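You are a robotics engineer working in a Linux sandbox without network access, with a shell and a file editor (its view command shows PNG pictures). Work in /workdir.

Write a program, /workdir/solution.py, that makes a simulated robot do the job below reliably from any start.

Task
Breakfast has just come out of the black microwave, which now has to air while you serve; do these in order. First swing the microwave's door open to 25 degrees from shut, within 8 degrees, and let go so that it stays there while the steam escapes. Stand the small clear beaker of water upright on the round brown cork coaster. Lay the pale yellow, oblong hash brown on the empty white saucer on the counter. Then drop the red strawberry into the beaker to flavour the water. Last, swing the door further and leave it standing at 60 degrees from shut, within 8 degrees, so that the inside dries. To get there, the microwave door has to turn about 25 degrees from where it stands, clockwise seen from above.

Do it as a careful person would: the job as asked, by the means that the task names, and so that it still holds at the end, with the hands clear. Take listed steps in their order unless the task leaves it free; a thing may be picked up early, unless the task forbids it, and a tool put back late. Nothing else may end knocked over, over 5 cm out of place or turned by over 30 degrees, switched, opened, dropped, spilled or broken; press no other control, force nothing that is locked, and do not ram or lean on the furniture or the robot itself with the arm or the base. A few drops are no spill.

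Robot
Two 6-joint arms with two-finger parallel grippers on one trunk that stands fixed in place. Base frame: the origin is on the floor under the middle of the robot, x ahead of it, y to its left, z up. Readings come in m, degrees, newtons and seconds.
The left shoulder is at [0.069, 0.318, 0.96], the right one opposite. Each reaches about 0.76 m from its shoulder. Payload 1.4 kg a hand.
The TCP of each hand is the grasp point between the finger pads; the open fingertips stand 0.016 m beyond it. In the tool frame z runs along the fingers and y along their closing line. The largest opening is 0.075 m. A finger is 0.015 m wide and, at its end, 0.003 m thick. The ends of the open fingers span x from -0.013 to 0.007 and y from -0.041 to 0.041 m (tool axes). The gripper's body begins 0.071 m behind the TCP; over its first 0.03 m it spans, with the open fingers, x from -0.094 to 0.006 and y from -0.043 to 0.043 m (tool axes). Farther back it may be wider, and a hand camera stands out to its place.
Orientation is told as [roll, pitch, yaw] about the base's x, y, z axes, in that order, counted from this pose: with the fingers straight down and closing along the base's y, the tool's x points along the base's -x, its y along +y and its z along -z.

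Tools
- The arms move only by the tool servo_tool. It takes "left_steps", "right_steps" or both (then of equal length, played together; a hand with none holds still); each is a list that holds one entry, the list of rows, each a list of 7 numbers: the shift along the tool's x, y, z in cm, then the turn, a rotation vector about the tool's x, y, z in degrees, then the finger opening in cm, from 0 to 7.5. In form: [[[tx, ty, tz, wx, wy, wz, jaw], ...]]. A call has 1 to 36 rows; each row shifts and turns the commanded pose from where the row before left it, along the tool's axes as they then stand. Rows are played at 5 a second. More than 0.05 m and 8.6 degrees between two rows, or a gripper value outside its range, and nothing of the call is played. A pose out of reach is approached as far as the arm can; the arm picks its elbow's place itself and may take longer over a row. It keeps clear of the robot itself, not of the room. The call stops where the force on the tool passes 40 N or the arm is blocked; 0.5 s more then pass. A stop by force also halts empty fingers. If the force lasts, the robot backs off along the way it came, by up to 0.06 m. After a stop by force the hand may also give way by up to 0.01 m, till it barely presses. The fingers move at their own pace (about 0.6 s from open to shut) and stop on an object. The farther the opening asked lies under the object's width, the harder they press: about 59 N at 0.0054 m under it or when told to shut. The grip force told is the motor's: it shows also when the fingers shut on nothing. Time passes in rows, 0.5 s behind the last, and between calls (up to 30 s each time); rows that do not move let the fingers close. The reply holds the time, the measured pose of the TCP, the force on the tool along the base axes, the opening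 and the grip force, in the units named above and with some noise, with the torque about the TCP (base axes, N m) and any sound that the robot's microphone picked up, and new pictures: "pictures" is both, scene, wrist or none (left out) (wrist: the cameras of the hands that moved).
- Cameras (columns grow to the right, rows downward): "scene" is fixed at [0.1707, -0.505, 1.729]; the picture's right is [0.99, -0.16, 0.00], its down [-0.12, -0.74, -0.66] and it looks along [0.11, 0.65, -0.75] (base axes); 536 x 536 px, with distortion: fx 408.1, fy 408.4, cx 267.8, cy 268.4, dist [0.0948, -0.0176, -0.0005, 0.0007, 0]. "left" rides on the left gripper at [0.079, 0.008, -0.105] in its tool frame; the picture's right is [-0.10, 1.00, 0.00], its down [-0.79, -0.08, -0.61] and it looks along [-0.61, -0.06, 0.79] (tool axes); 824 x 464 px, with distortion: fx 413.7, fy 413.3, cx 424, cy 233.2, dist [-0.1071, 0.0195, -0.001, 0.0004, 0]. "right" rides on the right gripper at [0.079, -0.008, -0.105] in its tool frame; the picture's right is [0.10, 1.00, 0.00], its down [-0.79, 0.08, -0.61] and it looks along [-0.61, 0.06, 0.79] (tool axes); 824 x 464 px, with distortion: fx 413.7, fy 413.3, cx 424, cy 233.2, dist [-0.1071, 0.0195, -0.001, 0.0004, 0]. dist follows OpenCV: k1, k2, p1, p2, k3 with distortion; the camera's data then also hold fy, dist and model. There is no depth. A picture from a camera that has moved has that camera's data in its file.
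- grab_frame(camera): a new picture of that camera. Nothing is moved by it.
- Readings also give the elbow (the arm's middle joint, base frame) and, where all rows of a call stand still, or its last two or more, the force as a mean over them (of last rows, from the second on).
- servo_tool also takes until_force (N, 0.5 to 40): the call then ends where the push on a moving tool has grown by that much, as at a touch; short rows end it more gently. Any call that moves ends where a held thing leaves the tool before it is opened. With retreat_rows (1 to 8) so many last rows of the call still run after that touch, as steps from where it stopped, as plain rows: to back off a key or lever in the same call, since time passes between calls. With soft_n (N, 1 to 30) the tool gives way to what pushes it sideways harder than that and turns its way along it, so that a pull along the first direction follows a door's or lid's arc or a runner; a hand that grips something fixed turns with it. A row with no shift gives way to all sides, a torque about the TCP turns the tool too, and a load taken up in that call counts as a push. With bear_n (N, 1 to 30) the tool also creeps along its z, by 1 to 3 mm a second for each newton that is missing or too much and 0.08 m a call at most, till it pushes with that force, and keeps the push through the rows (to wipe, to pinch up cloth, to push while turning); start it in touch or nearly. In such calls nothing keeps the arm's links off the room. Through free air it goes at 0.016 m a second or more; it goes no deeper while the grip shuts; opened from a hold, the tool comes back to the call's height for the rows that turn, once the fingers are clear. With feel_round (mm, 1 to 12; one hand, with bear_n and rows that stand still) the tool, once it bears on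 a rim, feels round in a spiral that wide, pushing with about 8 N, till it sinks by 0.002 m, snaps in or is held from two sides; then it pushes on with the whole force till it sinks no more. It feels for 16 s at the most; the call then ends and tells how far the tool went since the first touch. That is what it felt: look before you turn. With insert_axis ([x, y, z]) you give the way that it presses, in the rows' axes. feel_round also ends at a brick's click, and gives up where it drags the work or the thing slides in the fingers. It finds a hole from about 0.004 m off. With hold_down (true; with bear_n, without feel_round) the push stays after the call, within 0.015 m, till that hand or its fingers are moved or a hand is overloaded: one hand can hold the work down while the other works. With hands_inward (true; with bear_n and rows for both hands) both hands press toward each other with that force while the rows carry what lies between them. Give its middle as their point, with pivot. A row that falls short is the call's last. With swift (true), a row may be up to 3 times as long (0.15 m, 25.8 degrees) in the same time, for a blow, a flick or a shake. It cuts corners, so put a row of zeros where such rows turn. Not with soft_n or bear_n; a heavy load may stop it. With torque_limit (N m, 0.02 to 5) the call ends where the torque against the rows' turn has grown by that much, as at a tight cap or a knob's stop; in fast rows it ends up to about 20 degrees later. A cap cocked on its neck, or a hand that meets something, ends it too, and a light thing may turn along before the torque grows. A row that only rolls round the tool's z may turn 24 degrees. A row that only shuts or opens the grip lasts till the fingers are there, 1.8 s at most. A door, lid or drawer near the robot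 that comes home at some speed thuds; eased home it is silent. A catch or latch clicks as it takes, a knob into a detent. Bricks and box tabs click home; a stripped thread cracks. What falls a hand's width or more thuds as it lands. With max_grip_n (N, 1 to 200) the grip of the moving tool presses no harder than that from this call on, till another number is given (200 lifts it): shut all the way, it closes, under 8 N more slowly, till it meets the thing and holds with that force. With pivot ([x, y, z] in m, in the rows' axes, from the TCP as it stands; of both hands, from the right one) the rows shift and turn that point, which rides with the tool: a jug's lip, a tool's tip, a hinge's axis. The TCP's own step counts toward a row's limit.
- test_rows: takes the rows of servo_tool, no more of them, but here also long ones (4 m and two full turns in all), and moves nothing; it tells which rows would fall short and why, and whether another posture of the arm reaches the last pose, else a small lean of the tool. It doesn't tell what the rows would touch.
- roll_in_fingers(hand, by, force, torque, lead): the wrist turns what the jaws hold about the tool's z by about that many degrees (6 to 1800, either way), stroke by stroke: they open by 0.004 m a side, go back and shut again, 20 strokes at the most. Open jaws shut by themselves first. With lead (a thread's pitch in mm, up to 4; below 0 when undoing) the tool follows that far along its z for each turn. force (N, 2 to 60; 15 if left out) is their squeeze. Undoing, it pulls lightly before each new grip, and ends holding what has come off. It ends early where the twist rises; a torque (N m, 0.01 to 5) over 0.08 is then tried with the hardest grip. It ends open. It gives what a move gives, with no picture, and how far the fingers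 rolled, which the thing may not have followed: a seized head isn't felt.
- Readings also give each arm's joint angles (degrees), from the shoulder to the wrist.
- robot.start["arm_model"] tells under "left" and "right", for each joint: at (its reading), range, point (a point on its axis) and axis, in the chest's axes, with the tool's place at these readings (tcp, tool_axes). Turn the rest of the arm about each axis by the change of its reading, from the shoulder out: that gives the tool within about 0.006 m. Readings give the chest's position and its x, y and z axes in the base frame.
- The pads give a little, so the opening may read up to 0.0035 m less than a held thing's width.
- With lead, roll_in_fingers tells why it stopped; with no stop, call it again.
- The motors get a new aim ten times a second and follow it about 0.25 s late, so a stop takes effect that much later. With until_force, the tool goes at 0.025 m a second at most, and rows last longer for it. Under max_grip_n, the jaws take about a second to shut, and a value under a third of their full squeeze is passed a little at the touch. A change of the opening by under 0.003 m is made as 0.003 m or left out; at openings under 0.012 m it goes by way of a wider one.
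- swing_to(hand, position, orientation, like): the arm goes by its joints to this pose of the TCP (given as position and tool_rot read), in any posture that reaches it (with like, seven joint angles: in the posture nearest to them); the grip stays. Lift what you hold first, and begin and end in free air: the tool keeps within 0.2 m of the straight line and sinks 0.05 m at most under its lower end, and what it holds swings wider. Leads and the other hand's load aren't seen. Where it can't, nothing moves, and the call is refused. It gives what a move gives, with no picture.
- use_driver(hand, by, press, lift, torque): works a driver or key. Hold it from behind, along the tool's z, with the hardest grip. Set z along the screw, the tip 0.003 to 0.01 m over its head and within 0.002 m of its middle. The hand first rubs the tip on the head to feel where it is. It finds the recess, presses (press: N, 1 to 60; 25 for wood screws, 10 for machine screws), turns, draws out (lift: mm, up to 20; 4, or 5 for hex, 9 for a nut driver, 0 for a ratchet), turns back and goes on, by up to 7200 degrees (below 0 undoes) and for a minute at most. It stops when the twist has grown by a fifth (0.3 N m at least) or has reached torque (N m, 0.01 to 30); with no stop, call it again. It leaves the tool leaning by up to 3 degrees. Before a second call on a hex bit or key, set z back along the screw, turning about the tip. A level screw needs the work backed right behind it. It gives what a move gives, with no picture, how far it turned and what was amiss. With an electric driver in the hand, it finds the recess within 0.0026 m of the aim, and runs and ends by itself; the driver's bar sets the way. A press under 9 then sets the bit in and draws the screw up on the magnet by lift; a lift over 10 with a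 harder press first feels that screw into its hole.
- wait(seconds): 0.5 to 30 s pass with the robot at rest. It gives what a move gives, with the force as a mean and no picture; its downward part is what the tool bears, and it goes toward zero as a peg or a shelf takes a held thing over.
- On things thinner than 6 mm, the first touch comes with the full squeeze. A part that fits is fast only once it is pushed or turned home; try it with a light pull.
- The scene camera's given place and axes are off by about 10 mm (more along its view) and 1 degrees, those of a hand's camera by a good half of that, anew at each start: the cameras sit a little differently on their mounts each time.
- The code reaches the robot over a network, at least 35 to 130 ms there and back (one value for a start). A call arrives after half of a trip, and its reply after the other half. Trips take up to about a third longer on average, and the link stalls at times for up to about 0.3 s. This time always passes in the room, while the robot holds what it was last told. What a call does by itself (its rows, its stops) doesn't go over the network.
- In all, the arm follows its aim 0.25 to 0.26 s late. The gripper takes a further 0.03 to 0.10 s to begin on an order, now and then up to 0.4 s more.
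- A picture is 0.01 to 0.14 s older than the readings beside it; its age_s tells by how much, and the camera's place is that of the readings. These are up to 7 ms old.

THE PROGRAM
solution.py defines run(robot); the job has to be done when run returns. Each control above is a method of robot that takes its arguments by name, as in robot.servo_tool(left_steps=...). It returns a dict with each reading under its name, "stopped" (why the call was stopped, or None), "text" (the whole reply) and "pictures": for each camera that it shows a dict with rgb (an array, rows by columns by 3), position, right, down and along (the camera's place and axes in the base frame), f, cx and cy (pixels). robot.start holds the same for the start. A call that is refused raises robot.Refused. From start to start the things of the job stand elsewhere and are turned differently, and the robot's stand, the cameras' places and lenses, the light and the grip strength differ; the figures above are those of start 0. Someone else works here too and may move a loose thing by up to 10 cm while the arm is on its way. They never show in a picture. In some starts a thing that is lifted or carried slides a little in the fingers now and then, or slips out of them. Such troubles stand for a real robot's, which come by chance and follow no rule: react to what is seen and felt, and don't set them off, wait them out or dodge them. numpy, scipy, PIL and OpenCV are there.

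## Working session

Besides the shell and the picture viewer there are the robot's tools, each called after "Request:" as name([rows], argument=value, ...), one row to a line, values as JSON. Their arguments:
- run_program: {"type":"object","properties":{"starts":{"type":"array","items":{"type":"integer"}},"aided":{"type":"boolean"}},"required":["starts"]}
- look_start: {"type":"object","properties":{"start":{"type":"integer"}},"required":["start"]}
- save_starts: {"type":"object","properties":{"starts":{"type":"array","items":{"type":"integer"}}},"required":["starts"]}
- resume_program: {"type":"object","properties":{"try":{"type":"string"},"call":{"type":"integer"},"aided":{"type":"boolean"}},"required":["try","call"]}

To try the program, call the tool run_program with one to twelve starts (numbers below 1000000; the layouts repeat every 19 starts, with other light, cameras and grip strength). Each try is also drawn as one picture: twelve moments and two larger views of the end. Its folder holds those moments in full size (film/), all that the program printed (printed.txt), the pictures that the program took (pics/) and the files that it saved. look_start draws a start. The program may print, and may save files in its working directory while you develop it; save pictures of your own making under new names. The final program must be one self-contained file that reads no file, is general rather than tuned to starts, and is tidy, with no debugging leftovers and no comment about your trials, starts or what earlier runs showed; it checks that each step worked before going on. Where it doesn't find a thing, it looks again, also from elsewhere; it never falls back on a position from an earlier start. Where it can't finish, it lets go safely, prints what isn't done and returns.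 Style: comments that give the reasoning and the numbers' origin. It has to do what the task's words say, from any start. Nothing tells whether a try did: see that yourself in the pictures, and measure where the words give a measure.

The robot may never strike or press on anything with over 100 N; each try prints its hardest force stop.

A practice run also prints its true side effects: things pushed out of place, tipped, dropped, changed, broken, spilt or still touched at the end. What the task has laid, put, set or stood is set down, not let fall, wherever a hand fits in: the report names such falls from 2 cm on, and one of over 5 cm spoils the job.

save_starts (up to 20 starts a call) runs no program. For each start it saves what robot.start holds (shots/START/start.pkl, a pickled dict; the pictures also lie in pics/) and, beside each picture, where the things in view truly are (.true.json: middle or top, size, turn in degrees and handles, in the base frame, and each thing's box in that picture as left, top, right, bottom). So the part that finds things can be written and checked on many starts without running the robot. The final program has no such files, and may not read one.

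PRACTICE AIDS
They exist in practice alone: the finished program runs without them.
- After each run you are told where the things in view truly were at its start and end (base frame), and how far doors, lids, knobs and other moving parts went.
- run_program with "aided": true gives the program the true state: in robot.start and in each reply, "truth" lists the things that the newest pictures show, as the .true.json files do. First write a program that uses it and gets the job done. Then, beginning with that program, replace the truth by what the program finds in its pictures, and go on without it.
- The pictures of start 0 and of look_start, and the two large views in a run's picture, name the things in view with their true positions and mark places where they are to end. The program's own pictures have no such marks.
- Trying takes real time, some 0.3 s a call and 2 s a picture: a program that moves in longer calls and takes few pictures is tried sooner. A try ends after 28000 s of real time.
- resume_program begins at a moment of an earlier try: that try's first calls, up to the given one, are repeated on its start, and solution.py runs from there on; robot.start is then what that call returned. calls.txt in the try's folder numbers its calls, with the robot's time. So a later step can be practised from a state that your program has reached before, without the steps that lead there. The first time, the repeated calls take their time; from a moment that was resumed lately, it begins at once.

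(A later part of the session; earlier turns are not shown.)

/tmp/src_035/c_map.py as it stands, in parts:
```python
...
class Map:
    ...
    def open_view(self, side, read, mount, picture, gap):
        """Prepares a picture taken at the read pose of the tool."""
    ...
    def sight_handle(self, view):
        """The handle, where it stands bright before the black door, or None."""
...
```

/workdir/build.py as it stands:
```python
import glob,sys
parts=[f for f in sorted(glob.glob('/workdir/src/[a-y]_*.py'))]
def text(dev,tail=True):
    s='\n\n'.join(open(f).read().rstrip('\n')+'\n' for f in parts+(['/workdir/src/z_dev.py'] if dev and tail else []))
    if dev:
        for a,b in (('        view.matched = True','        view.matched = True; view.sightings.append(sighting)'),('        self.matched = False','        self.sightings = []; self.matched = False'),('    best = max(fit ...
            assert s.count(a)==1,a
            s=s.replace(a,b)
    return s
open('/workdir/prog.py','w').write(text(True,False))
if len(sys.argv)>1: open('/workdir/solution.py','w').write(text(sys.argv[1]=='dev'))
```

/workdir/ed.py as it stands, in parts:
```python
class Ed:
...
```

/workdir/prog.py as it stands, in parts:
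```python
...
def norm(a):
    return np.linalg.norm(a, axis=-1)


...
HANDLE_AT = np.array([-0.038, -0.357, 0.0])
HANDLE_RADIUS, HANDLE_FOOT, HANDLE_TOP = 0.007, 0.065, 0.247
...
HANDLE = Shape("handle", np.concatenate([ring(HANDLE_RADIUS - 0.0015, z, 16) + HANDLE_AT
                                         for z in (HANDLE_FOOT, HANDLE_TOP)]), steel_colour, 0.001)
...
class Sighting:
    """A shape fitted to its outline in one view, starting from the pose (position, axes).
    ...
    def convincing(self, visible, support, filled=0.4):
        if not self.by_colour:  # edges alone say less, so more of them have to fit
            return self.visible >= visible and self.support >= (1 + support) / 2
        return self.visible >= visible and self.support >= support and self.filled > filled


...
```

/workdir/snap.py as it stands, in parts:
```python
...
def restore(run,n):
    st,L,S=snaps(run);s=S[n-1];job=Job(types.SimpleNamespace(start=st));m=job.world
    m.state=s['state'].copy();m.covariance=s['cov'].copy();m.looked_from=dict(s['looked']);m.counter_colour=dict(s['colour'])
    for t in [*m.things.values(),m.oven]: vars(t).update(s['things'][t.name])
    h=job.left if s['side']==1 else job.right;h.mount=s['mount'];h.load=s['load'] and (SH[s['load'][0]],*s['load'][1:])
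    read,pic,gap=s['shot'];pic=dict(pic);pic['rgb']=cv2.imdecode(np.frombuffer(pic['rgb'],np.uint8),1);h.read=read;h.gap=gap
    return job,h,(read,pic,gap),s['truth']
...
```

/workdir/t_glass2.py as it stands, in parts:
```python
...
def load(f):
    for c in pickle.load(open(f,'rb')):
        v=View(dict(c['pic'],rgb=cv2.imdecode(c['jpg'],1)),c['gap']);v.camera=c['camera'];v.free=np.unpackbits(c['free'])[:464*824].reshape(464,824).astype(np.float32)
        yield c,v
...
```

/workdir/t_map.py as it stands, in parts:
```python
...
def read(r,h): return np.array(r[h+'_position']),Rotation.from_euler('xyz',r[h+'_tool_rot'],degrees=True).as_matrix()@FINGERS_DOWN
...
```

View /workdir/v/a.png

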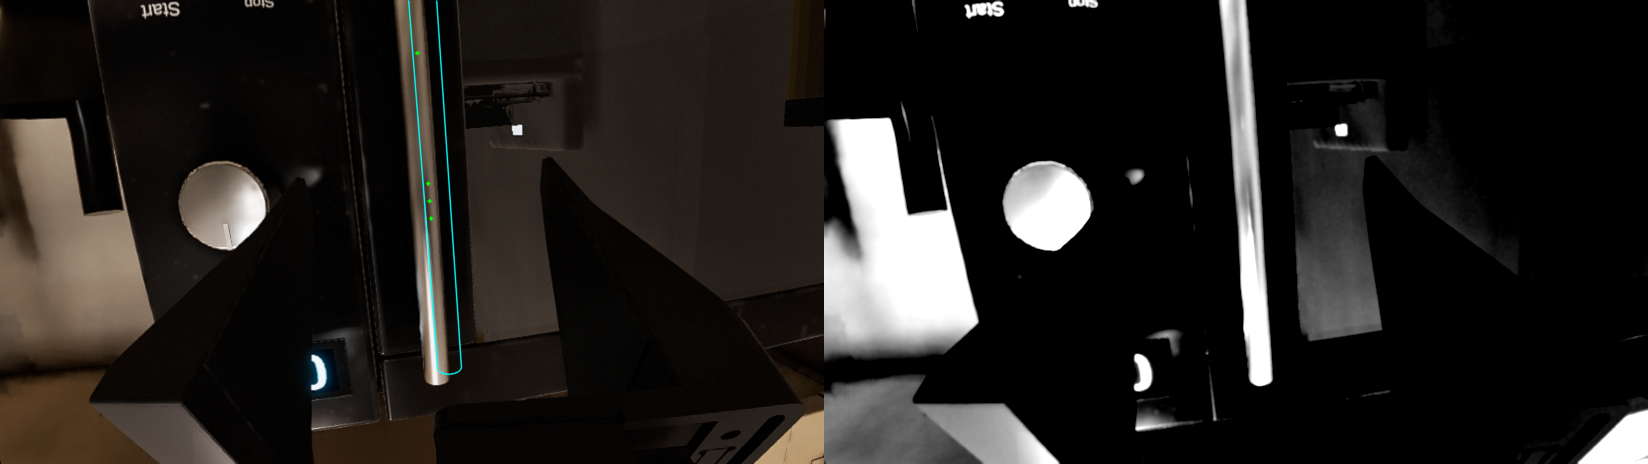

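```bash
cd /workdir && cat > tmp_a.py <<'E'
from ed import Ed
e=Ed('c_map.py')
e('''            return Sighting(view, HANDLE, hinges[best], axes[best], spread, reach=9)
''','''            # That place may lie anywhere on the bar's width, which is many pixels from nearby.
            depth = view.depth(hinges[best] + axes[best] @ HANDLE.seen.mean(axis=0))
            reach = int(np.clip(HANDLE_RADIUS * view.picture["f"] / depth, 9, 20))
            return Sighting(view, HANDLE, hinges[best], axes[best], spread, reach=reach)
''')
E
cat > tmp_b.py <<'E'
from snap import *
import re,os
out={}
for d in sorted(glob.glob('runs/03[3-7]_*')):
    L=open(d+'/log.txt').read().split('\n');ns=[];on=False
    for l in L:
        if l.startswith('>> pull_door') or l.startswith('>> see_door'): on=True
        elif l.startswith('>> pick_up'): on=False
        m=re.match(r'LOOK (\d+)',l)
        if m and on: ns.append(int(m[1]))
    for n in ns:
        job,h,shot,T=restore(d[5:],n);w=job.world
        v=w.open_view(h.side,shot[0],h.mount,shot[1],shot[2]);s=w.sight_handle(v)
        out[d[5:],n]=(s.convincing(.3,.7),s.support,s.visible,s.position+s.axes@HANDLE_AT) if s else (False,0,0,np.zeros(3))
pickle.dump(out,open(sys.argv[1],'wb'));print(len(out),sum(o[0] for o in out.values()))
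E
python tmp_b.py exp/h_old.pkl && python tmp_a.py && python build.py && python tmp_b.py exp/h_new.pkl && python - <<'E'
import pickle,numpy as np
a=pickle.load(open('/workdir/exp/h_old.pkl','rb'));b=pickle.load(open('/workdir/exp/h_new.pkl','rb'))
for k in a:
    d=np.linalg.norm(a[k][3]-b[k][3])*1000
    if a[k][0]!=b[k][0] or (a[k][0] and d>2.5): print(k,a[k][0],b[k][0],'%.2f %.2f v%.1f d%.1f'%(a[k][1],b[k][1],b[k][2],d))
E
```

```text
148 113
148 123
('033_start7617', 29) False True 0.68 0.84 v0.8 d7.8
('033_start9506', 33) False True 0.69 0.79 v0.8 d1.0
('033_start9512', 10) False True 0.00 1.00 v0.8 d2.5
('033_start9512', 11) False True 0.00 0.98 v0.8 d5.8
('033_start9515', 39) False True 0.00 0.88 v0.6 d10.0
('034_start9500', 10) False True 0.43 1.00 v0.7 d9.6
('034_start9500', 30) True True 0.82 0.93 v0.7 d3.3
('034_start9511', 30) True True 0.76 0.74 v0.6 d9.5
('035_start3816', 17) False True 0.00 0.96 v0.7 d6.8
('035_start9509', 30) True True 0.77 0.91 v0.7 d4.1
('035_start9509', 31) True True 0.84 0.93 v0.7 d8.1
('035_start9510', 34) True True 0.74 0.81 v0.7 d5.2
('035_start9514', 30) True True 0.78 0.76 v0.6 d10.6
('035_start9514', 31) True True 0.75 0.78 v0.6 d10.2
('036_start3816', 18) False True 0.14 0.94 v0.8 d6.8
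('037_start11403', 39) True True 0.82 0.93 v0.7 d4.7
('037_start11404', 9) False True 0.00 0.98 v0.7 d6.7
('037_start11404', 35) False True 0.50 0.75 v0.5 d3.9
('037_start11406', 33) True False 0.72 0.69 v0.8 d0.1
('037_start11416', 10) False True 0.30 1.00 v0.7 d0.8
```

```bash
cd /workdir && python build.py dev && rm -rf /tmp/src_038 && cp -r src /tmp/src_038
```

```text
(no output)
```

Request:
run_program(starts=[11407,11408,11409,11410,11411,11412,11415,11418])

```text
start 11407: the program ran to its end; ended at 306 s after 155 calls; force stops 0; side effects: none; picture: runs/038_start11407/film.png
truly, at the start (base frame, m): microwave door middle [0.493, 0.626, 1.006], turned to 0.0 degrees (shut 0.0, open 100.0); water beaker middle [0.473, -0.03, 0.89], turned 78.0 degrees; cork coaster middle [0.376, 0.162, 0.853], turned -179.0 degrees; hash brown middle [0.513, 0.189, 0.858], turned 85.0 degrees; side saucer middle [0.395, 0.318, 0.863], turned -108.0 degrees; strawberry middle [0.505, 0.082, 0.865], turned 34.0 degrees; microwave start button middle [0.477, 0.355, 0.901], slid to -0.0 (shut 0.0, open 0.002); microwave stop button middle [0.477, 0.399, 0.901], slid to -0.0 (shut 0.0, open 0.002); microwave time dial middle [0.468, 0.377, 1.012], turned to 0.0 degrees (shut 0.0, open 330.0); funnel middle [0.658, -0.273, 0.97], turned -90.0 degrees; saucer middle [0.675, 0.22, 0.863], turned -80.0 degrees; stone coaster middle [0.614, 0.067, 0.888], turned -90.0 degrees; stone coaster middle [0.614, 0.067, 0.877], turned -90.0 degrees; stone coaster middle [0.614, 0.065, 0.91], turned -90.0 degrees; stone coaster middle [0.615, 0.065, 0.899], turned -90.0 degrees; stone coaster middle [0.615, 0.064, 0.866], turned -90.0 degrees
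truly, at the end (base frame, m): microwave door middle [0.319, 0.711, 1.006], turned to 60.3 degrees (shut 0.0, open 100.0); water beaker middle [0.375, 0.165, 0.896], turned 78.0 degrees; cork coaster middle [0.376, 0.162, 0.853], turned -179.0 degrees; hash brown middle [0.403, 0.319, 0.871], turned 24.0 degrees; side saucer middle [0.397, 0.318, 0.863], turned -108.0 degrees; strawberry middle [0.373, 0.157, 0.913], turned 7.0 degrees; kettle lid middle [-0.225, 0.4, 1.06], turned -90.0 degrees; stove kettle middle [-0.237, 0.39, 1.034], turned -140.0 degrees; toothpick canister middle [0.385, 0.865, 0.925], turned -90.0 degrees; frying pan middle [-0.312, 0.67, 0.963], turned -15.0 degrees
truly, parts that move: microwave door turns from 0 (shut) to 100 (open) degrees: 0 at the start, 0 to 60.3 on the way, 60.3 at the end; microwave start button slides from 0 (shut) to 2 (open) mm: -0 at the start, -0 to -0 on the way, -0 at the end; microwave stop button slides from 0 (shut) to 2 (open) mm: -0 at the start, -0 to -0 on the way, -0 at the end; microwave time dial turns from 0 (shut) to 330 (open) degrees: 0 at the start, 0 to 0 on the way, 0 at the end; microwave turntable turns from 0 (shut) to 90 (open) degrees: 0 at the start, 0 to 0 on the way, 0 at the end

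start 11408: the program ran to its end; ended at 262 s after 157 calls; force stops 0; side effects: none; picture: runs/038_start11408/film.png
truly, at the start (base frame, m): microwave door middle [0.493, 0.626, 1.006], turned to 0.0 degrees (shut 0.0, open 100.0); water beaker middle [0.475, -0.005, 0.89], turned -88.0 degrees; cork coaster middle [0.365, 0.116, 0.853], turned 4.0 degrees; hash brown middle [0.488, 0.18, 0.858], turned -90.0 degrees; side saucer middle [0.375, 0.263, 0.863], turned 167.0 degrees; strawberry middle [0.361, -0.008, 0.865], turned -156.0 degrees; microwave start button middle [0.477, 0.355, 0.901], slid to -0.0 (shut 0.0, open 0.002); microwave stop button middle [0.477, 0.399, 0.901], slid to -0.0 (shut 0.0, open 0.002); microwave time dial middle [0.468, 0.377, 1.012], turned to 0.0 degrees (shut 0.0, open 330.0); stone coaster middle [0.562, 0.067, 0.888], turned -90.0 degrees; stone coaster middle [0.562, 0.067, 0.877], turned -90.0 degrees; stone coaster middle [0.563, 0.065, 0.899], turned -90.0 degrees; saucer middle [0.623, 0.22, 0.863], turned -80.0 degrees; stone coaster middle [0.562, 0.065, 0.91], turned -90.0 degrees; stone coaster middle [0.563, 0.064, 0.866], turned -90.0 degrees; stone coaster middle [0.565, 0.064, 0.855], turned -90.0 degrees
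truly, at the end (base frame, m): microwave door middle [0.321, 0.709, 1.006], turned to 59.6 degrees (shut 0.0, open 100.0); water beaker middle [0.365, 0.119, 0.896], turned -88.0 degrees; cork coaster middle [0.365, 0.116, 0.853], turned 4.0 degrees; hash brown middle [0.375, 0.263, 0.873], turned -129.0 degrees; side saucer middle [0.375, 0.263, 0.863], turned 167.0 degrees; strawberry middle [0.366, 0.116, 0.913], turned -159.0 degrees; toothpick canister middle [0.385, 0.865, 0.925], turned -90.0 degrees; funnel middle [0.606, -0.273, 0.97], turned -90.0 degrees; stove kettle middle [-0.237, 0.39, 1.034], turned -140.0 degrees
truly, parts that move: microwave door turns from 0 (shut) to 100 (open) degrees: 0 at the start, 0 to 59.6 on the way, 59.6 at the end; microwave start button slides from 0 (shut) to 2 (open) mm: -0 at the start, -0 to -0 on the way, -0 at the end; microwave stop button slides from 0 (shut) to 2 (open) mm: -0 at the start, -0 to -0 on the way, -0 at the end; microwave time dial turns from 0 (shut) to 330 (open) degrees: 0 at the start, 0 to 0 on the way, 0 at the end; microwave turntable turns from 0 (shut) to 90 (open) degrees: 0 at the start, 0 to 0 on the way, 0 at the end

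start 11409: the program ran to its end; ended at 310 s after 173 calls; force stops 0; side effects: none; picture: runs/038_start11409/film.png
truly, at the start (base frame, m): microwave door middle [0.493, 0.626, 1.006], turned to 0.0 degrees (shut 0.0, open 100.0); water beaker middle [0.42, -0.089, 0.89], turned 129.0 degrees; cork coaster middle [0.377, 0.081, 0.853], turned -86.0 degrees; hash brown middle [0.547, 0.18, 0.858], turned -90.0 degrees; side saucer middle [0.402, 0.267, 0.863], turned 55.0 degrees; strawberry middle [0.427, 0.002, 0.865], turned -29.0 degrees; microwave start button middle [0.477, 0.355, 0.901], slid to -0.0 (shut 0.0, open 0.002); microwave stop button middle [0.477, 0.399, 0.901], slid to -0.0 (shut 0.0, open 0.002); microwave time dial middle [0.468, 0.377, 1.012], turned to 0.0 degrees (shut 0.0, open 330.0); funnel middle [0.665, -0.273, 0.97], turned -90.0 degrees; saucer middle [0.682, 0.22, 0.863], turned -80.0 degrees; stone coaster middle [0.621, 0.067, 0.888], turned -90.0 degrees; stone coaster middle [0.621, 0.067, 0.877], turned -90.0 degrees; stone coaster middle [0.621, 0.065, 0.91], turned -90.0 degrees; stone coaster middle [0.622, 0.065, 0.899], turned -90.0 degrees; stone coaster middle [0.622, 0.064, 0.866], turned -90.0 degrees
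truly, at the end (base frame, m): microwave door middle [0.32, 0.71, 1.006], turned to 60.2 degrees (shut 0.0, open 100.0); water beaker middle [0.379, 0.085, 0.896], turned 136.0 degrees; cork coaster middle [0.377, 0.081, 0.853], turned -86.0 degrees; hash brown middle [0.402, 0.265, 0.873], turned -134.0 degrees; side saucer middle [0.402, 0.267, 0.863], turned 55.0 degrees; strawberry middle [0.378, 0.088, 0.913], turned -6.0 degrees; toothpick canister middle [0.385, 0.865, 0.925], turned -90.0 degrees; kettle lid middle [-0.225, 0.4, 1.06], turned -90.0 degrees; stove kettle middle [-0.237, 0.39, 1.034], turned -140.0 degrees
truly, parts that move: microwave door turns from 0 (shut) to 100 (open) degrees: 0 at the start, 0 to 60.2 on the way, 60.2 at the end; microwave start button slides from 0 (shut) to 2 (open) mm: -0 at the start, -0 to -0 on the way, -0 at the end; microwave stop button slides from 0 (shut) to 2 (open) mm: -0 at the start, -0 to -0 on the way, -0 at the end; microwave time dial turns from 0 (shut) to 330 (open) degrees: 0 at the start, 0 to 0 on the way, 0 at the end; microwave turntable turns from 0 (shut) to 90 (open) degrees: 0 at the start, 0 to 0 on the way, 0 at the end
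Trouble: the hash brown slipped out of the fingers

start 11410: the program ran to its end; ended at 357 s after 191 calls; force stops 0; side effects: none; picture: runs/038_start11410/film.png
truly, at the start (base frame, m): microwave door middle [0.493, 0.626, 1.006], turned to 0.0 degrees (shut 0.0, open 100.0); water beaker middle [0.407, -0.109, 0.89], turned -153.0 degrees; cork coaster middle [0.362, 0.167, 0.853], turned -101.0 degrees; hash brown middle [0.498, 0.088, 0.858], turned -84.0 degrees; side saucer middle [0.418, 0.335, 0.863], turned 95.0 degrees; strawberry middle [0.396, 0.001, 0.865], turned 154.0 degrees; toothpick canister middle [0.385, 0.865, 0.925], turned -90.0 degrees; funnel middle [0.633, -0.257, 0.97], turned -90.0 degrees; microwave stop button middle [0.477, 0.399, 0.901], slid to -0.0 (shut 0.0, open 0.002); microwave start button middle [0.477, 0.355, 0.901], slid to -0.0 (shut 0.0, open 0.002); microwave time dial middle [0.468, 0.377, 1.012], turned to 0.0 degrees (shut 0.0, open 330.0); jute shopping bag middle [0.414, -0.68, 0.805], turned -90.0 degrees
truly, at the end (base frame, m): microwave door middle [0.32, 0.71, 1.006], turned to 60.2 degrees (shut 0.0, open 100.0); water beaker middle [0.361, 0.169, 0.896], turned -164.0 degrees; cork coaster middle [0.362, 0.167, 0.853], turned -101.0 degrees; hash brown middle [0.418, 0.332, 0.873], turned -13.0 degrees; side saucer middle [0.418, 0.335, 0.863], turned 95.0 degrees; strawberry middle [0.362, 0.173, 0.913], turned 143.0 degrees; kettle lid middle [-0.225, 0.4, 1.06], turned -90.0 degrees; stove kettle middle [-0.237, 0.39, 1.034], turned -140.0 degrees; table fork middle [0.445, -0.537, 1.263], turned 92.0 degrees; toothpick canister middle [0.385, 0.865, 0.925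], turned -90.0 degrees; funnel middle [0.633, -0.257, 0.97], turned -90.0 degrees; frying pan middle [-0.312, 0.67, 0.963], turned -15.0 degrees
truly, parts that move: microwave door turns from 0 (shut) to 100 (open) degrees: 0 at the start, 0 to 60.2 on the way, 60.2 at the end; microwave stop button slides from 0 (shut) to 2 (open) mm: -0 at the start, -0 to -0 on the way, -0 at the end; microwave start button slides from 0 (shut) to 2 (open) mm: -0 at the start, -0 to -0 on the way, -0 at the end; microwave time dial turns from 0 (shut) to 330 (open) degrees: 0 at the start, 0 to 0 on the way, 0 at the end; microwave turntable turns from 0 (shut) to 90 (open) degrees: 0 at the start, 0 to 0 on the way, 0 at the end
Trouble: there is no free way for the right arm

start 11411: the program ran to its end; ended at 355 s after 176 calls; force stops 0; side effects: none; picture: runs/038_start11411/film.png
truly, at the start (base frame, m): microwave door middle [0.443, 0.676, 1.006], turned to 0.0 degrees (shut 0.0, open 100.0); water beaker middle [0.38, -0.07, 0.89], turned 35.0 degrees; cork coaster middle [0.398, 0.116, 0.853], turned -27.0 degrees; hash brown middle [0.48, 0.245, 0.858], turned -49.0 degrees; side saucer middle [0.352, 0.41, 0.863], turned -56.0 degrees; strawberry middle [0.546, 0.009, 0.865], turned -151.0 degrees; funnel middle [0.62, -0.223, 0.97], turned -90.0 degrees; microwave stop button middle [0.427, 0.449, 0.901], slid to -0.0 (shut 0.0, open 0.002); serving board middle [0.698, -0.134, 0.97], turned -90.0 degrees; toothpick canister middle [0.335, 0.915, 0.925], turned -90.0 degrees; serving board middle [0.698, -0.102, 0.963], turned -90.0 degrees; board rack middle [0.698, -0.054, 0.915], turned -90.0 degrees; serving board middle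 [0.698, -0.07, 0.985], turned -90.0 degrees; serving board middle [0.698, -0.038, 0.968], turned -90.0 degrees; stone coaster middle [0.577, 0.114, 0.866], turned -90.0 degrees; serving board middle [0.698, -0.006, 0.961], turned -90.0 degrees
truly, at the end (base frame, m): microwave door middle [0.27, 0.759, 1.006], turned to 59.8 degrees (shut 0.0, open 100.0); water beaker middle [0.4, 0.118, 0.896], turned 25.0 degrees; cork coaster middle [0.398, 0.116, 0.853], turned -27.0 degrees; hash brown middle [0.351, 0.411, 0.873], turned 12.0 degrees; side saucer middle [0.352, 0.41, 0.863], turned -56.0 degrees; strawberry middle [0.4, 0.119, 0.913], turned -153.0 degrees; kettle lid middle [-0.275, 0.45, 1.06], turned -90.0 degrees; stove kettle middle [-0.287, 0.44, 1.034], turned -140.0 degrees; funnel middle [0.62, -0.223, 0.97], turned -90.0 degrees; toothpick canister middle [0.335, 0.915, 0.925], turned -90.0 degrees; frying pan middle [-0.362, 0.72, 0.963], turned -15.0 degrees
truly, parts that move: microwave door turns from 0 (shut) to 100 (open) degrees: 0 at the start, 0 to 59.8 on the way, 59.8 at the end; microwave stop button slides from 0 (shut) to 2 (open) mm: -0 at the start, -0 to -0 on the way, -0 at the end; microwave turntable turns from 0 (shut) to 90 (open) degrees: 0 at the start, 0 to 0 on the way, 0 at the end; microwave time dial turns from 0 (shut) to 330 (open) degrees: 0 at the start, 0 to 0 on the way, 0 at the end; microwave start button slides from 0 (shut) to 2 (open) mm: -0 at the start, -0 to -0 on the way, -0 at the end
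Trouble: there is no free way for the right arm

start 11412: the program ran to its end; ended at 301 s after 158 calls; force stops 0; side effects: none; picture: runs/038_start11412/film.png
truly, at the start (base frame, m): microwave door middle [0.443, 0.626, 1.006], turned to 0.0 degrees (shut 0.0, open 100.0); water beaker middle [0.327, -0.121, 0.89], turned 142.0 degrees; cork coaster middle [0.368, 0.078, 0.853], turned -51.0 degrees; hash brown middle [0.482, 0.18, 0.858], turned -90.0 degrees; side saucer middle [0.332, 0.267, 0.863], turned -15.0 degrees; strawberry middle [0.362, -0.042, 0.865], turned 176.0 degrees; toothpick canister middle [0.335, 0.865, 0.925], turned -90.0 degrees; funnel middle [0.599, -0.273, 0.97], turned -90.0 degrees; microwave stop button middle [0.427, 0.399, 0.901], slid to -0.0 (shut 0.0, open 0.002); microwave start button middle [0.427, 0.355, 0.901], slid to -0.0 (shut 0.0, open 0.002); serving board middle [0.677, -0.184, 0.97], turned -90.0 degrees; serving board middle [0.677, -0.152, 0.963], turned -90.0 degrees; microwave turntable middle [0.601, 0.618, 0.898], turned to 0.0 degrees (shut 0.0, open 90.0); board rack middle [0.677, -0.104, 0.915], turned -90.0 degrees; jute shopping bag middle [0.364, -0.68, 0.805], turned -90.0 degrees; serving board middle [0.677, -0.12, 0.985], turned -90.0 degrees
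truly, at the end (base frame, m): microwave door middle [0.269, 0.711, 1.006], turned to 60.3 degrees (shut 0.0, open 100.0); water beaker middle [0.369, 0.078, 0.896], turned 143.0 degrees; cork coaster middle [0.368, 0.078, 0.853], turned -51.0 degrees; hash brown middle [0.333, 0.265, 0.873], turned -90.0 degrees; side saucer middle [0.332, 0.267, 0.863], turned -15.0 degrees; strawberry middle [0.373, 0.083, 0.913], turned 170.0 degrees; kettle lid middle [-0.275, 0.4, 1.06], turned -90.0 degrees; stove kettle middle [-0.287, 0.39, 1.034], turned -140.0 degrees; funnel middle [0.599, -0.273, 0.97], turned -90.0 degrees; toothpick canister middle [0.335, 0.865, 0.925], turned -90.0 degrees; frying pan middle [-0.362, 0.67, 0.963], turned -15.0 degrees
truly, parts that move: microwave door turns from 0 (shut) to 100 (open) degrees: 0 at the start, 0 to 60.3 on the way, 60.3 at the end; microwave stop button slides from 0 (shut) to 2 (open) mm: -0 at the start, -0 to -0 on the way, -0 at the end; microwave start button slides from 0 (shut) to 2 (open) mm: -0 at the start, -0 to -0 on the way, -0 at the end; microwave turntable turns from 0 (shut) to 90 (open) degrees: 0 at the start, 0 to 0 on the way, 0 at the end; microwave time dial turns from 0 (shut) to 330 (open) degrees: 0 at the start, 0 to 0 on the way, 0 at the end

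start 11415: the program ran to its end; ended at 399 s after 195 calls; force stops 0; side effects: none; picture: runs/038_start11415/film.png
truly, at the start (base frame, m): microwave door middle [0.493, 0.626, 1.006], turned to 0.0 degrees (shut 0.0, open 100.0); water beaker middle [0.431, -0.173, 0.89], turned -89.0 degrees; cork coaster middle [0.368, 0.168, 0.853], turned -167.0 degrees; hash brown middle [0.466, 0.195, 0.858], turned -101.0 degrees; side saucer middle [0.396, 0.345, 0.863], turned -142.0 degrees; strawberry middle [0.375, -0.045, 0.865], turned 174.0 degrees; microwave start button middle [0.477, 0.355, 0.901], slid to -0.0 (shut 0.0, open 0.002); microwave stop button middle [0.477, 0.399, 0.901], slid to -0.0 (shut 0.0, open 0.002); microwave time dial middle [0.468, 0.377, 1.012], turned to 0.0 degrees (shut 0.0, open 330.0); funnel middle [0.599, -0.273, 0.97], turned -90.0 degrees; saucer middle [0.616, 0.22, 0.863], turned -80.0 degrees; stone coaster middle [0.555, 0.067, 0.888], turned -90.0 degrees; stone coaster middle [0.555, 0.067, 0.877], turned -90.0 degrees; stone coaster middle [0.556, 0.064, 0.866], turned -90.0 degrees; coffee dripper middle [0.621, 0.218, 0.946], turned -20.0 degrees; stone coaster middle [0.558, 0.064, 0.855], turned -90.0 degrees
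truly, at the end (base frame, m): microwave door middle [0.32, 0.71, 1.006], turned to 60.0 degrees (shut 0.0, open 100.0); water beaker middle [0.371, 0.17, 0.896], turned -76.0 degrees; cork coaster middle [0.368, 0.168, 0.853], turned -167.0 degrees; hash brown middle [0.395, 0.343, 0.872], turned -163.0 degrees; side saucer middle [0.396, 0.345, 0.863], turned -142.0 degrees; strawberry middle [0.374, 0.175, 0.913], turned 172.0 degrees; toothpick canister middle [0.385, 0.865, 0.925], turned -90.0 degrees; utensil holder middle [0.433, -0.548, 1.237], turned -90.0 degrees; funnel middle [0.599, -0.273, 0.97], turned -90.0 degrees; teaspoon middle [0.423, -0.543, 1.245], turned 77.0 degrees; table fork middle [0.445, -0.537, 1.263], turned 92.0 degrees; kettle lid middle [-0.225, 0.4, 1.06], turned -90.0 degrees; stove kettle middle [-0.237, 0.39, 1.034], turned -140.0 degrees; dessert spoon middle [0.434, -0.56, 1.261], turned -99.0 degrees
truly, parts that move: microwave door turns from 0 (shut) to 100 (open) degrees: 0 at the start, 0 to 60 on the way, 60 at the end; microwave start button slides from 0 (shut) to 2 (open) mm: -0 at the start, -0 to -0 on the way, -0 at the end; microwave stop button slides from 0 (shut) to 2 (open) mm: -0 at the start, -0 to -0 on the way, -0 at the end; microwave time dial turns from 0 (shut) to 330 (open) degrees: 0 at the start, 0 to 0 on the way, 0 at the end; microwave turntable turns from 0 (shut) to 90 (open) degrees: 0 at the start, 0 to 0 on the way, 0 at the end
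Trouble: this hold leaves too little room, so the hash brown is taken anew
Trouble: the hash brown has been moved

start 11418: the program ran to its end; ended at 285 s after 163 calls; force stops 0; side effects: none; picture: runs/038_start11418/film.png
truly, at the start (base frame, m): microwave door middle [0.493, 0.676, 1.006], turned to 0.0 degrees (shut 0.0, open 100.0); water beaker middle [0.432, -0.07, 0.89], turned -71.0 degrees; cork coaster middle [0.376, 0.151, 0.853], turned -97.0 degrees; hash brown middle [0.483, 0.23, 0.858], turned -90.0 degrees; side saucer middle [0.41, 0.374, 0.863], turned 60.0 degrees; strawberry middle [0.36, 0.018, 0.865], turned -11.0 degrees; funnel middle [0.6, -0.223, 0.97], turned -90.0 degrees; serving board middle [0.678, -0.134, 0.97], turned -90.0 degrees; serving board middle [0.678, -0.102, 0.963], turned -90.0 degrees; board rack middle [0.678, -0.054, 0.915], turned -90.0 degrees; microwave stop button middle [0.477, 0.449, 0.901], slid to -0.0 (shut 0.0, open 0.002); serving board middle [0.678, -0.07, 0.985], turned -90.0 degrees; toothpick canister middle [0.385, 0.915, 0.925], turned -90.0 degrees; serving board middle [0.678, -0.038, 0.968], turned -90.0 degrees; microwave start button middle [0.477, 0.404, 0.901], slid to -0.0 (shut 0.0, open 0.002); microwave time dial middle [0.468, 0.427, 1.012], turned to 0.0 degrees (shut 0.0, open 330.0)
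truly, at the end (base frame, m): microwave door middle [0.32, 0.759, 1.006], turned to 59.7 degrees (shut 0.0, open 100.0); water beaker middle [0.377, 0.154, 0.896], turned -71.0 degrees; cork coaster middle [0.376, 0.151, 0.853], turned -97.0 degrees; hash brown middle [0.408, 0.374, 0.871], turned -21.0 degrees; side saucer middle [0.41, 0.374, 0.863], turned 59.0 degrees; strawberry middle [0.376, 0.147, 0.904], turned -9.0 degrees; toothpick canister middle [0.385, 0.915, 0.925], turned -90.0 degrees; funnel middle [0.6, -0.223, 0.97], turned -90.0 degrees; kettle lid middle [-0.225, 0.45, 1.06], turned -90.0 degrees; stove kettle middle [-0.237, 0.44, 1.034], turned -140.0 degrees
truly, parts that move: microwave door turns from 0 (shut) to 100 (open) degrees: 0 at the start, 0 to 59.7 on the way, 59.7 at the end; microwave stop button slides from 0 (shut) to 2 (open) mm: -0 at the start, -0 to -0 on the way, -0 at the end; microwave start button slides from 0 (shut) to 2 (open) mm: -0 at the start, -0 to -0 on the way, -0 at the end; microwave time dial turns from 0 (shut) to 330 (open) degrees: 0 at the start, 0 to 0 on the way, 0 at the end; microwave turntable turns from 0 (shut) to 90 (open) degrees: 0 at the start, 0 to 0 on the way, 0 at the end
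Trouble: the hash brown is not in front of the hand
```

```bash
cd /workdir && echo == 11409; grep -B14 -A9 "!! set_down\|!! pick_up\|slipped" runs/038_start11409/log.txt | grep -v "max_grip_n': 200" | cut -c1-215 | head -34; for r in 11410 11411 11418; do echo == $r; grep -v "^ #\|SETTLE\|RED" runs/038_start$r/log.txt | grep -B5 -A5 "!!" | cut -c1-170; done
```

```text
== 11409
 #73 t134.2 l n3 jaw5.7 [0.5465 0.1663 0.8749] err [-1.  -0.4  0.3] 0.4 F [-3.3, 0.4, 0.7] gap 0.0555 0.0 {'max_grip_n': 2.2}  
 #80 t140.9 l n2 jaw0.0 [0.5472 0.1662 0.8748] err [-0.3 -0.5  0.2] 0.3 F [-0.5, 0.9, 1.9] gap 0.0536 3.3 {'max_grip_n': 1.54}  
 #81 t142.7 l n6 jaw0.0 [0.547  0.1668 0.9023] err [-0.2  0.5  2.5] 0.3 F [-8.0, 1.9, -1.9] gap 0.0536 3.5   
SETTLE 2.5 2.5 load
 #82 t143.5 l n1 jaw0.0 [0.547  0.1668 0.9024] err [-0.2  0.5  2.6] 0.3 F [-7.2, 1.9, -2.0] gap 0.0536 2.9   
LOOK 20 l lev 0.8477 door 24.3 sauc v0.7 s1.00 f0.2 x0|  HELD hash brown [-6.5  0.  26.7] rot [-5. -4. 90.] v0.7 s0.37 true []
>> set_down 
 #83 t146.8 l n22 jaw0.0 [0.4678 0.2111 0.93  ] err [ 72.5 -41.6  17.6] 14.7 F [-2.0, 1.3, -2.1] gap 0.0381 0.0  stopped in row 9 (left hand): the held thing left the tool; the commanded pose is now the measured one
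!! set_down the hash brown slipped out of the fingers
>> recover 
JAW 0 left true [0.4655 0.2136 0.9272] h75 t15 lean-3 z-level 0.0795
 #84 t147.8 l n2 jaw0.0 [0.4679 0.2116 0.9298] err [ 0.1  0.5 -0.2] 0.1 F [-0.6, -0.6, 0.2] gap 0.0233 0.0   
 #85 t148.8 l n2 jaw0.0 [0.4679 0.2113 0.9299] err [ 0.1  0.2 -0.1] 0.1 F [3.6, -0.4, 0.8] gap 0.0063 0.1   
 #86 t149.8 l n2 jaw0.0 [0.4678 0.2111 0.9298] err [ 0.   0.  -0.2] 0.1 F [-0.3, 0.6, 1.5] gap 0.0 6.9   
 #87 t151.6 l n6 jaw0.0 [0.4673 0.2119 0.9756] err [-0.3  0.7  0. ] 0.0 F [-3.0, 0.5, -2.2] gap 0.0 6.7   
JAW 0.075 left true [0.4652 0.2143 0.9728] h75 t15 lean-3 z-level 0.1250
 #88 t153.0 l n2 jaw7.5 [0.4673 0.2115 0.9764] err [-0.3  0.3  0.8] 0.1 F [-1.5, -0.6, -1.0] gap 0.0751 0.1   
>> confirm 
== 11410
LOOK 12 r lev 0.8481 door 23.8 coas v0.6 s1.00 f0.9 x0| stra v0.5 s0.97 f0.9 x1| beak v1.0 s0.91 f0.5 x1|  
LOOK 13 r lev 0.8482 door 23.8 beak v1.0 s0.91 f0.6 x0|  
LOOK 14 r lev 0.8480 door 23.9 coas v1.0 s1.00 f0.9 x2| stra v0.7 s0.96 f1.0 x1|  HELD beaker [27.3 -0.  49. ] rot [-0. -0. -0.] v1.0 s0.71 true []
>> set_down 
LOOK 15 r lev 0.8482 door 23.8 coas v0.4 s1.00 f1.0 x3| hash v0.5 s1.00 f1.0 x2|  HELD beaker [23.8 -0.7 50.8] rot [ 3. -2. -0.] v1.0 s0.64 true []
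!! set_down there is no free way for the right arm
>> recover 
JAW 0 right true [0.36   0.1685 0.9421] h60 t30 lean-0 z-level 0.0940
>> put_aside 
LOOK 16 r lev 0.8479 door 24.3 coas v1.0 s1.00 f1.0 x2| stra v1.0 s0.89 f0.9 x0| door v0.4 s1.00 f0.8 x2|  HELD beaker [24.1  0.3 50.2] rot [  1.  -1. -20.] v1.0 s0.66 tr
>> let_go 
== 11411
LOOK 12 r lev 0.8506 door 22.7 coas v0.8 s1.00 f0.9 x0| beak v1.0 s0.97 f0.2 x0| door v0.3 s1.00 f0.6 x1|  
LOOK 13 r lev 0.8507 door 22.7 coas v0.7 s1.00 f0.9 x0| beak v1.0 s0.98 f0.2 x0|  
LOOK 14 r lev 0.8505 door 22.9 coas v1.0 s1.00 f1.0 x4| door v0.2 s0.94 f0.7 x2|  HELD beaker [26.3  1.5 48.4] rot [ 0.  0. -0.] v1.0 s0.66 true []
>> set_down 
LOOK 15 r lev 0.8506 door 22.9 coas v0.4 s0.96 f1.0 x1| sauc v0.8 s0.98 f0.2 x1| hash v0.2 s1.00 f0.8 x1| stra v1.0 s0.98 f0.9 x2|  HELD beaker [22.3 -1.  75.2] rot [  9.
!! set_down there is no free way for the right arm
>> recover 
JAW 0 right true [0.3975 0.1102 0.9459] h35 t30 lean-0 z-level 0.0954
>> put_aside 
LOOK 16 r lev 0.8506 door 22.9 coas v1.0 s1.00 f1.0 x1| hash v0.8 s1.00 f0.8 x0|  HELD beaker [22.1  0.2 75.4] rot [ -0.   0. -11.] v1.0 s0.82 true []
>> let_go 
== 11418
LOOK 17 l lev 0.8479 door 25.2 sauc v0.5 s1.00 f0.9 x1| hash v1.0 s1.00 f0.9 x0|  
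PLAN hash brown 7.5 left [ 0. -8. 30.  0.  0.]
LOOK 18 l lev 0.8484 door 25.2 hash v1.0 s1.00 f0.9 x2| beak v0.6 s0.92 f0.9 x8|  
PLAN hash brown 6.7 left [ 0. -8. 30.  0.  0.]
LOOK 19 l lev 0.8483 door 25.2 sauc v0.5 s0.66 f0.6 x2| LOST ['hash brown'] 
!! pick_up the hash brown is not in front of the hand
>> inspect 
LOOK 20 l lev 0.8480 door 25.2 sauc v1.0 s1.00 f0.5 x4| LOST ['hash brown'] 
LOOK 21 l lev 0.8481 door 25.2 sauc v0.2 s0.92 f1.3 x1| hash v1.0 s1.00 f0.9 x0|  
>> pick_up hash brown
PLAN hash brown 14.0 left [180.     0.    46.     3.     0.01]
```

```bash
cd /workdir && for r in 11410 11411; do echo == $r; sed -n '/^LOOK 14/,/>> put_aside/p' runs/038_start$r/log.txt | cut -c1-260; done; sed -n '/def release_poses/,/def choose_holds/p' src/f_job.py
```

```text
== 11410
LOOK 14 r lev 0.8480 door 23.9 coas v1.0 s1.00 f0.9 x2| stra v0.7 s0.96 f1.0 x1|  HELD beaker [27.3 -0.  49. ] rot [-0. -0. -0.] v1.0 s0.71 true []
>> set_down 
 #52 t100.6 r n33 jaw0.0 [0.3568 0.1734 0.9469] err [-2.2 -1.3  0.6] 0.2 F [-5.1, -8.5, -4.1] gap 0.0545 13.6   
SETTLE 2.6 2.6 load
 #53 t101.4 r n1 jaw0.0 [0.3568 0.1734 0.947 ] err [-2.2 -1.3  0.7] 0.2 F [-3.3, -8.2, -3.4] gap 0.0545 13.3   
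LOOK 15 r lev 0.8482 door 23.8 coas v0.4 s1.00 f1.0 x3| hash v0.5 s1.00 f1.0 x2|  HELD beaker [23.8 -0.7 50.8] rot [ 3. -2. -0.] v1.0 s0.64 true []
!! set_down there is no free way for the right arm
>> recover 
JAW 0 right true [0.36   0.1685 0.9421] h60 t30 lean-0 z-level 0.0940
 #54 t103.0 r n2 jaw0.0 [0.3567 0.1735 0.947 ] err [-2.3 -1.2  0.7] 0.2 F [-4.2, -7.0, -4.1] gap 0.0545 13.6   
>> put_aside 
== 11411
LOOK 14 r lev 0.8505 door 22.9 coas v1.0 s1.00 f1.0 x4| door v0.2 s0.94 f0.7 x2|  HELD beaker [26.3  1.5 48.4] rot [ 0.  0. -0.] v1.0 s0.66 true []
>> set_down 
 #50 t106.7 r n20 jaw0.0 [0.3988 0.1051 0.9424] err [-1.4 -2.   0.9] 0.5 F [-6.9, -9.6, -4.4] gap 0.0567 16.0   
SETTLE 2.6 2.6 load
 #51 t107.5 r n1 jaw0.0 [0.3988 0.1051 0.9426] err [-1.4 -2.   1.1] 0.4 F [-2.5, -3.0, -1.4] gap 0.0567 16.0   
LOOK 15 r lev 0.8506 door 22.9 coas v0.4 s0.96 f1.0 x1| sauc v0.8 s0.98 f0.2 x1| hash v0.2 s1.00 f0.8 x1| stra v1.0 s0.98 f0.9 x2|  HELD beaker [22.3 -1.  75.2] rot [  9. -13.  -1.] v1.0 s0.70 true []
!! set_down there is no free way for the right arm
>> recover 
JAW 0 right true [0.3975 0.1102 0.9459] h35 t30 lean-0 z-level 0.0954
 #52 t109.2 r n2 jaw0.0 [0.3987 0.1051 0.9426] err [-1.5 -2.   1.1] 0.4 F [-2.2, -3.3, -1.7] gap 0.0567 16.3   
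>> put_aside 
    def release_poses(load, goal, turns, pitches):
        """Tool poses that have the load level and centred at the goal, turned and pitched."""
        shape, position, axes = load
        middle = (shape.points.min(axis=0) + shape.points.max(axis=0)) / 2
        tool = about_z(turns) @ axes.T @ about_y(pitches)
        pose = goal + middle[2] * UP - tool @ (position + axes @ middle), tool
        return tips_above(pose, GRIPS[shape].release, goal[2] + GRIPS[shape].tips)

    def release_plans(self, hand, load, goal, now):
        """Turns, pitches and their costs for letting the load go; now: the tool's axes."""
        shape = load[0]
        grip = GRIPS[shape]
        rolled = shape is STRAWBERRY and goal[2] > self.world.level + 0.03  # it may drop in any way up
        swing, pitches = grid(range(-140, 141, 10), (0, -15, 15, -30, 30) if rolled else (0,))
        turns = heading_of(now @ load[2]) + swing
        poses = self.release_poses(load, goal, turns, pitches)
        cost = 0.5 * (swing / 60) ** 2 + 0.3 * (pitches / 15) ** 2 + self.repetition(poses)
        if shape is HASH_BROWN and goal[2] < self.world.level + 0.003:  # laid aside,
            cost += 6 * np.sin(np.radians(turns)) ** 2  # it should point at the robot
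        around = dict(gap=grip.release, without=[shape, *self.under(goal)])
        cost += hand.strain(*poses, load=load_spheres(*load), **around)
        for pose in (raised(poses, grip.above), backed_off(poses, grip.hover)):
            cost += 0.3 * hand.strain(*pose, load=np.zeros((0, 4)), **around)
        return turns, pitches, cost

    def regrasp_cost(self, shape):
        """The cost of laying the thing aside to take it anew, which rises with each attempt.

        The hash brown can only be taken across. Turned to point at the robot, it allows the
        flat holds from the front that fit in between the microwave and its open door.
        """
        askew = abs(self.world.pose(shape)[1][1, 0]) > 0.35
        return 5 + len(self.tried) if shape is HASH_BROWN and askew else np.inf

    def grasp_plans(self, shape):
        """Cost, hand and hold of the grasps that allow a good release too, the best first."""
        grip, plans = GRIPS[shape], []
        holds = np.array(grid(grip.turns, grip.skews, grip.tilts, grip.leans, grip.shifts))
        _, skews, tilts, leans, shifts = holds
        poses = self.grasp_poses(shape, *holds)
        around = dict(gap=grip.opening, without=[shape, *self.under(self.world.place(shape))])
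        for hand in self.hands:
            across = ramp(-hand.side * self.world.place(shape)[1], 0, 0.4)  # into the other arm's half
            cost = ((tilts - grip.tilts[0]) / 30) ** 2 + 4 * across + self.repetition(poses)
            # The farthest skew, lean and shift each cost about as much as 0.015 less clearance;
            # but skewed fingers would twist the wide hash brown.
            for values, weight in ((skews, 16 if shape is HASH_BROWN else 2.5), (leans, 2.2), (shifts, 1.0)):
                cost += weight * (values / max(abs(values).max(), 1e-9)) ** 2
            for weight, pose in ((1, poses), (0.3, raised(poses, 0.02)),
                                 (0.3, backed_off(poses, grip.hover))):
                live = np.isfinite(cost)
                cost[live] += weight * hand.strain(pose[0][live], pose[1][live], **around)
            for index in cheapest(cost, 30):
                pose = poses[0][index], poses[1][index]
                load = self.load_after(shape, holds[:, index], pose)
                releases = self.release_plans(hand, load, self.goal_of(shape), pose[1])[2]
                total = cost[index] + min(releases.min(), self.regrasp_cost(shape))
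                if np.isfinite(total):
                    plans.append((total, hand, holds[:, index]))
        return sorted(plans, key=lambda plan: plan[0])

    def choose_holds(self, shape):
```

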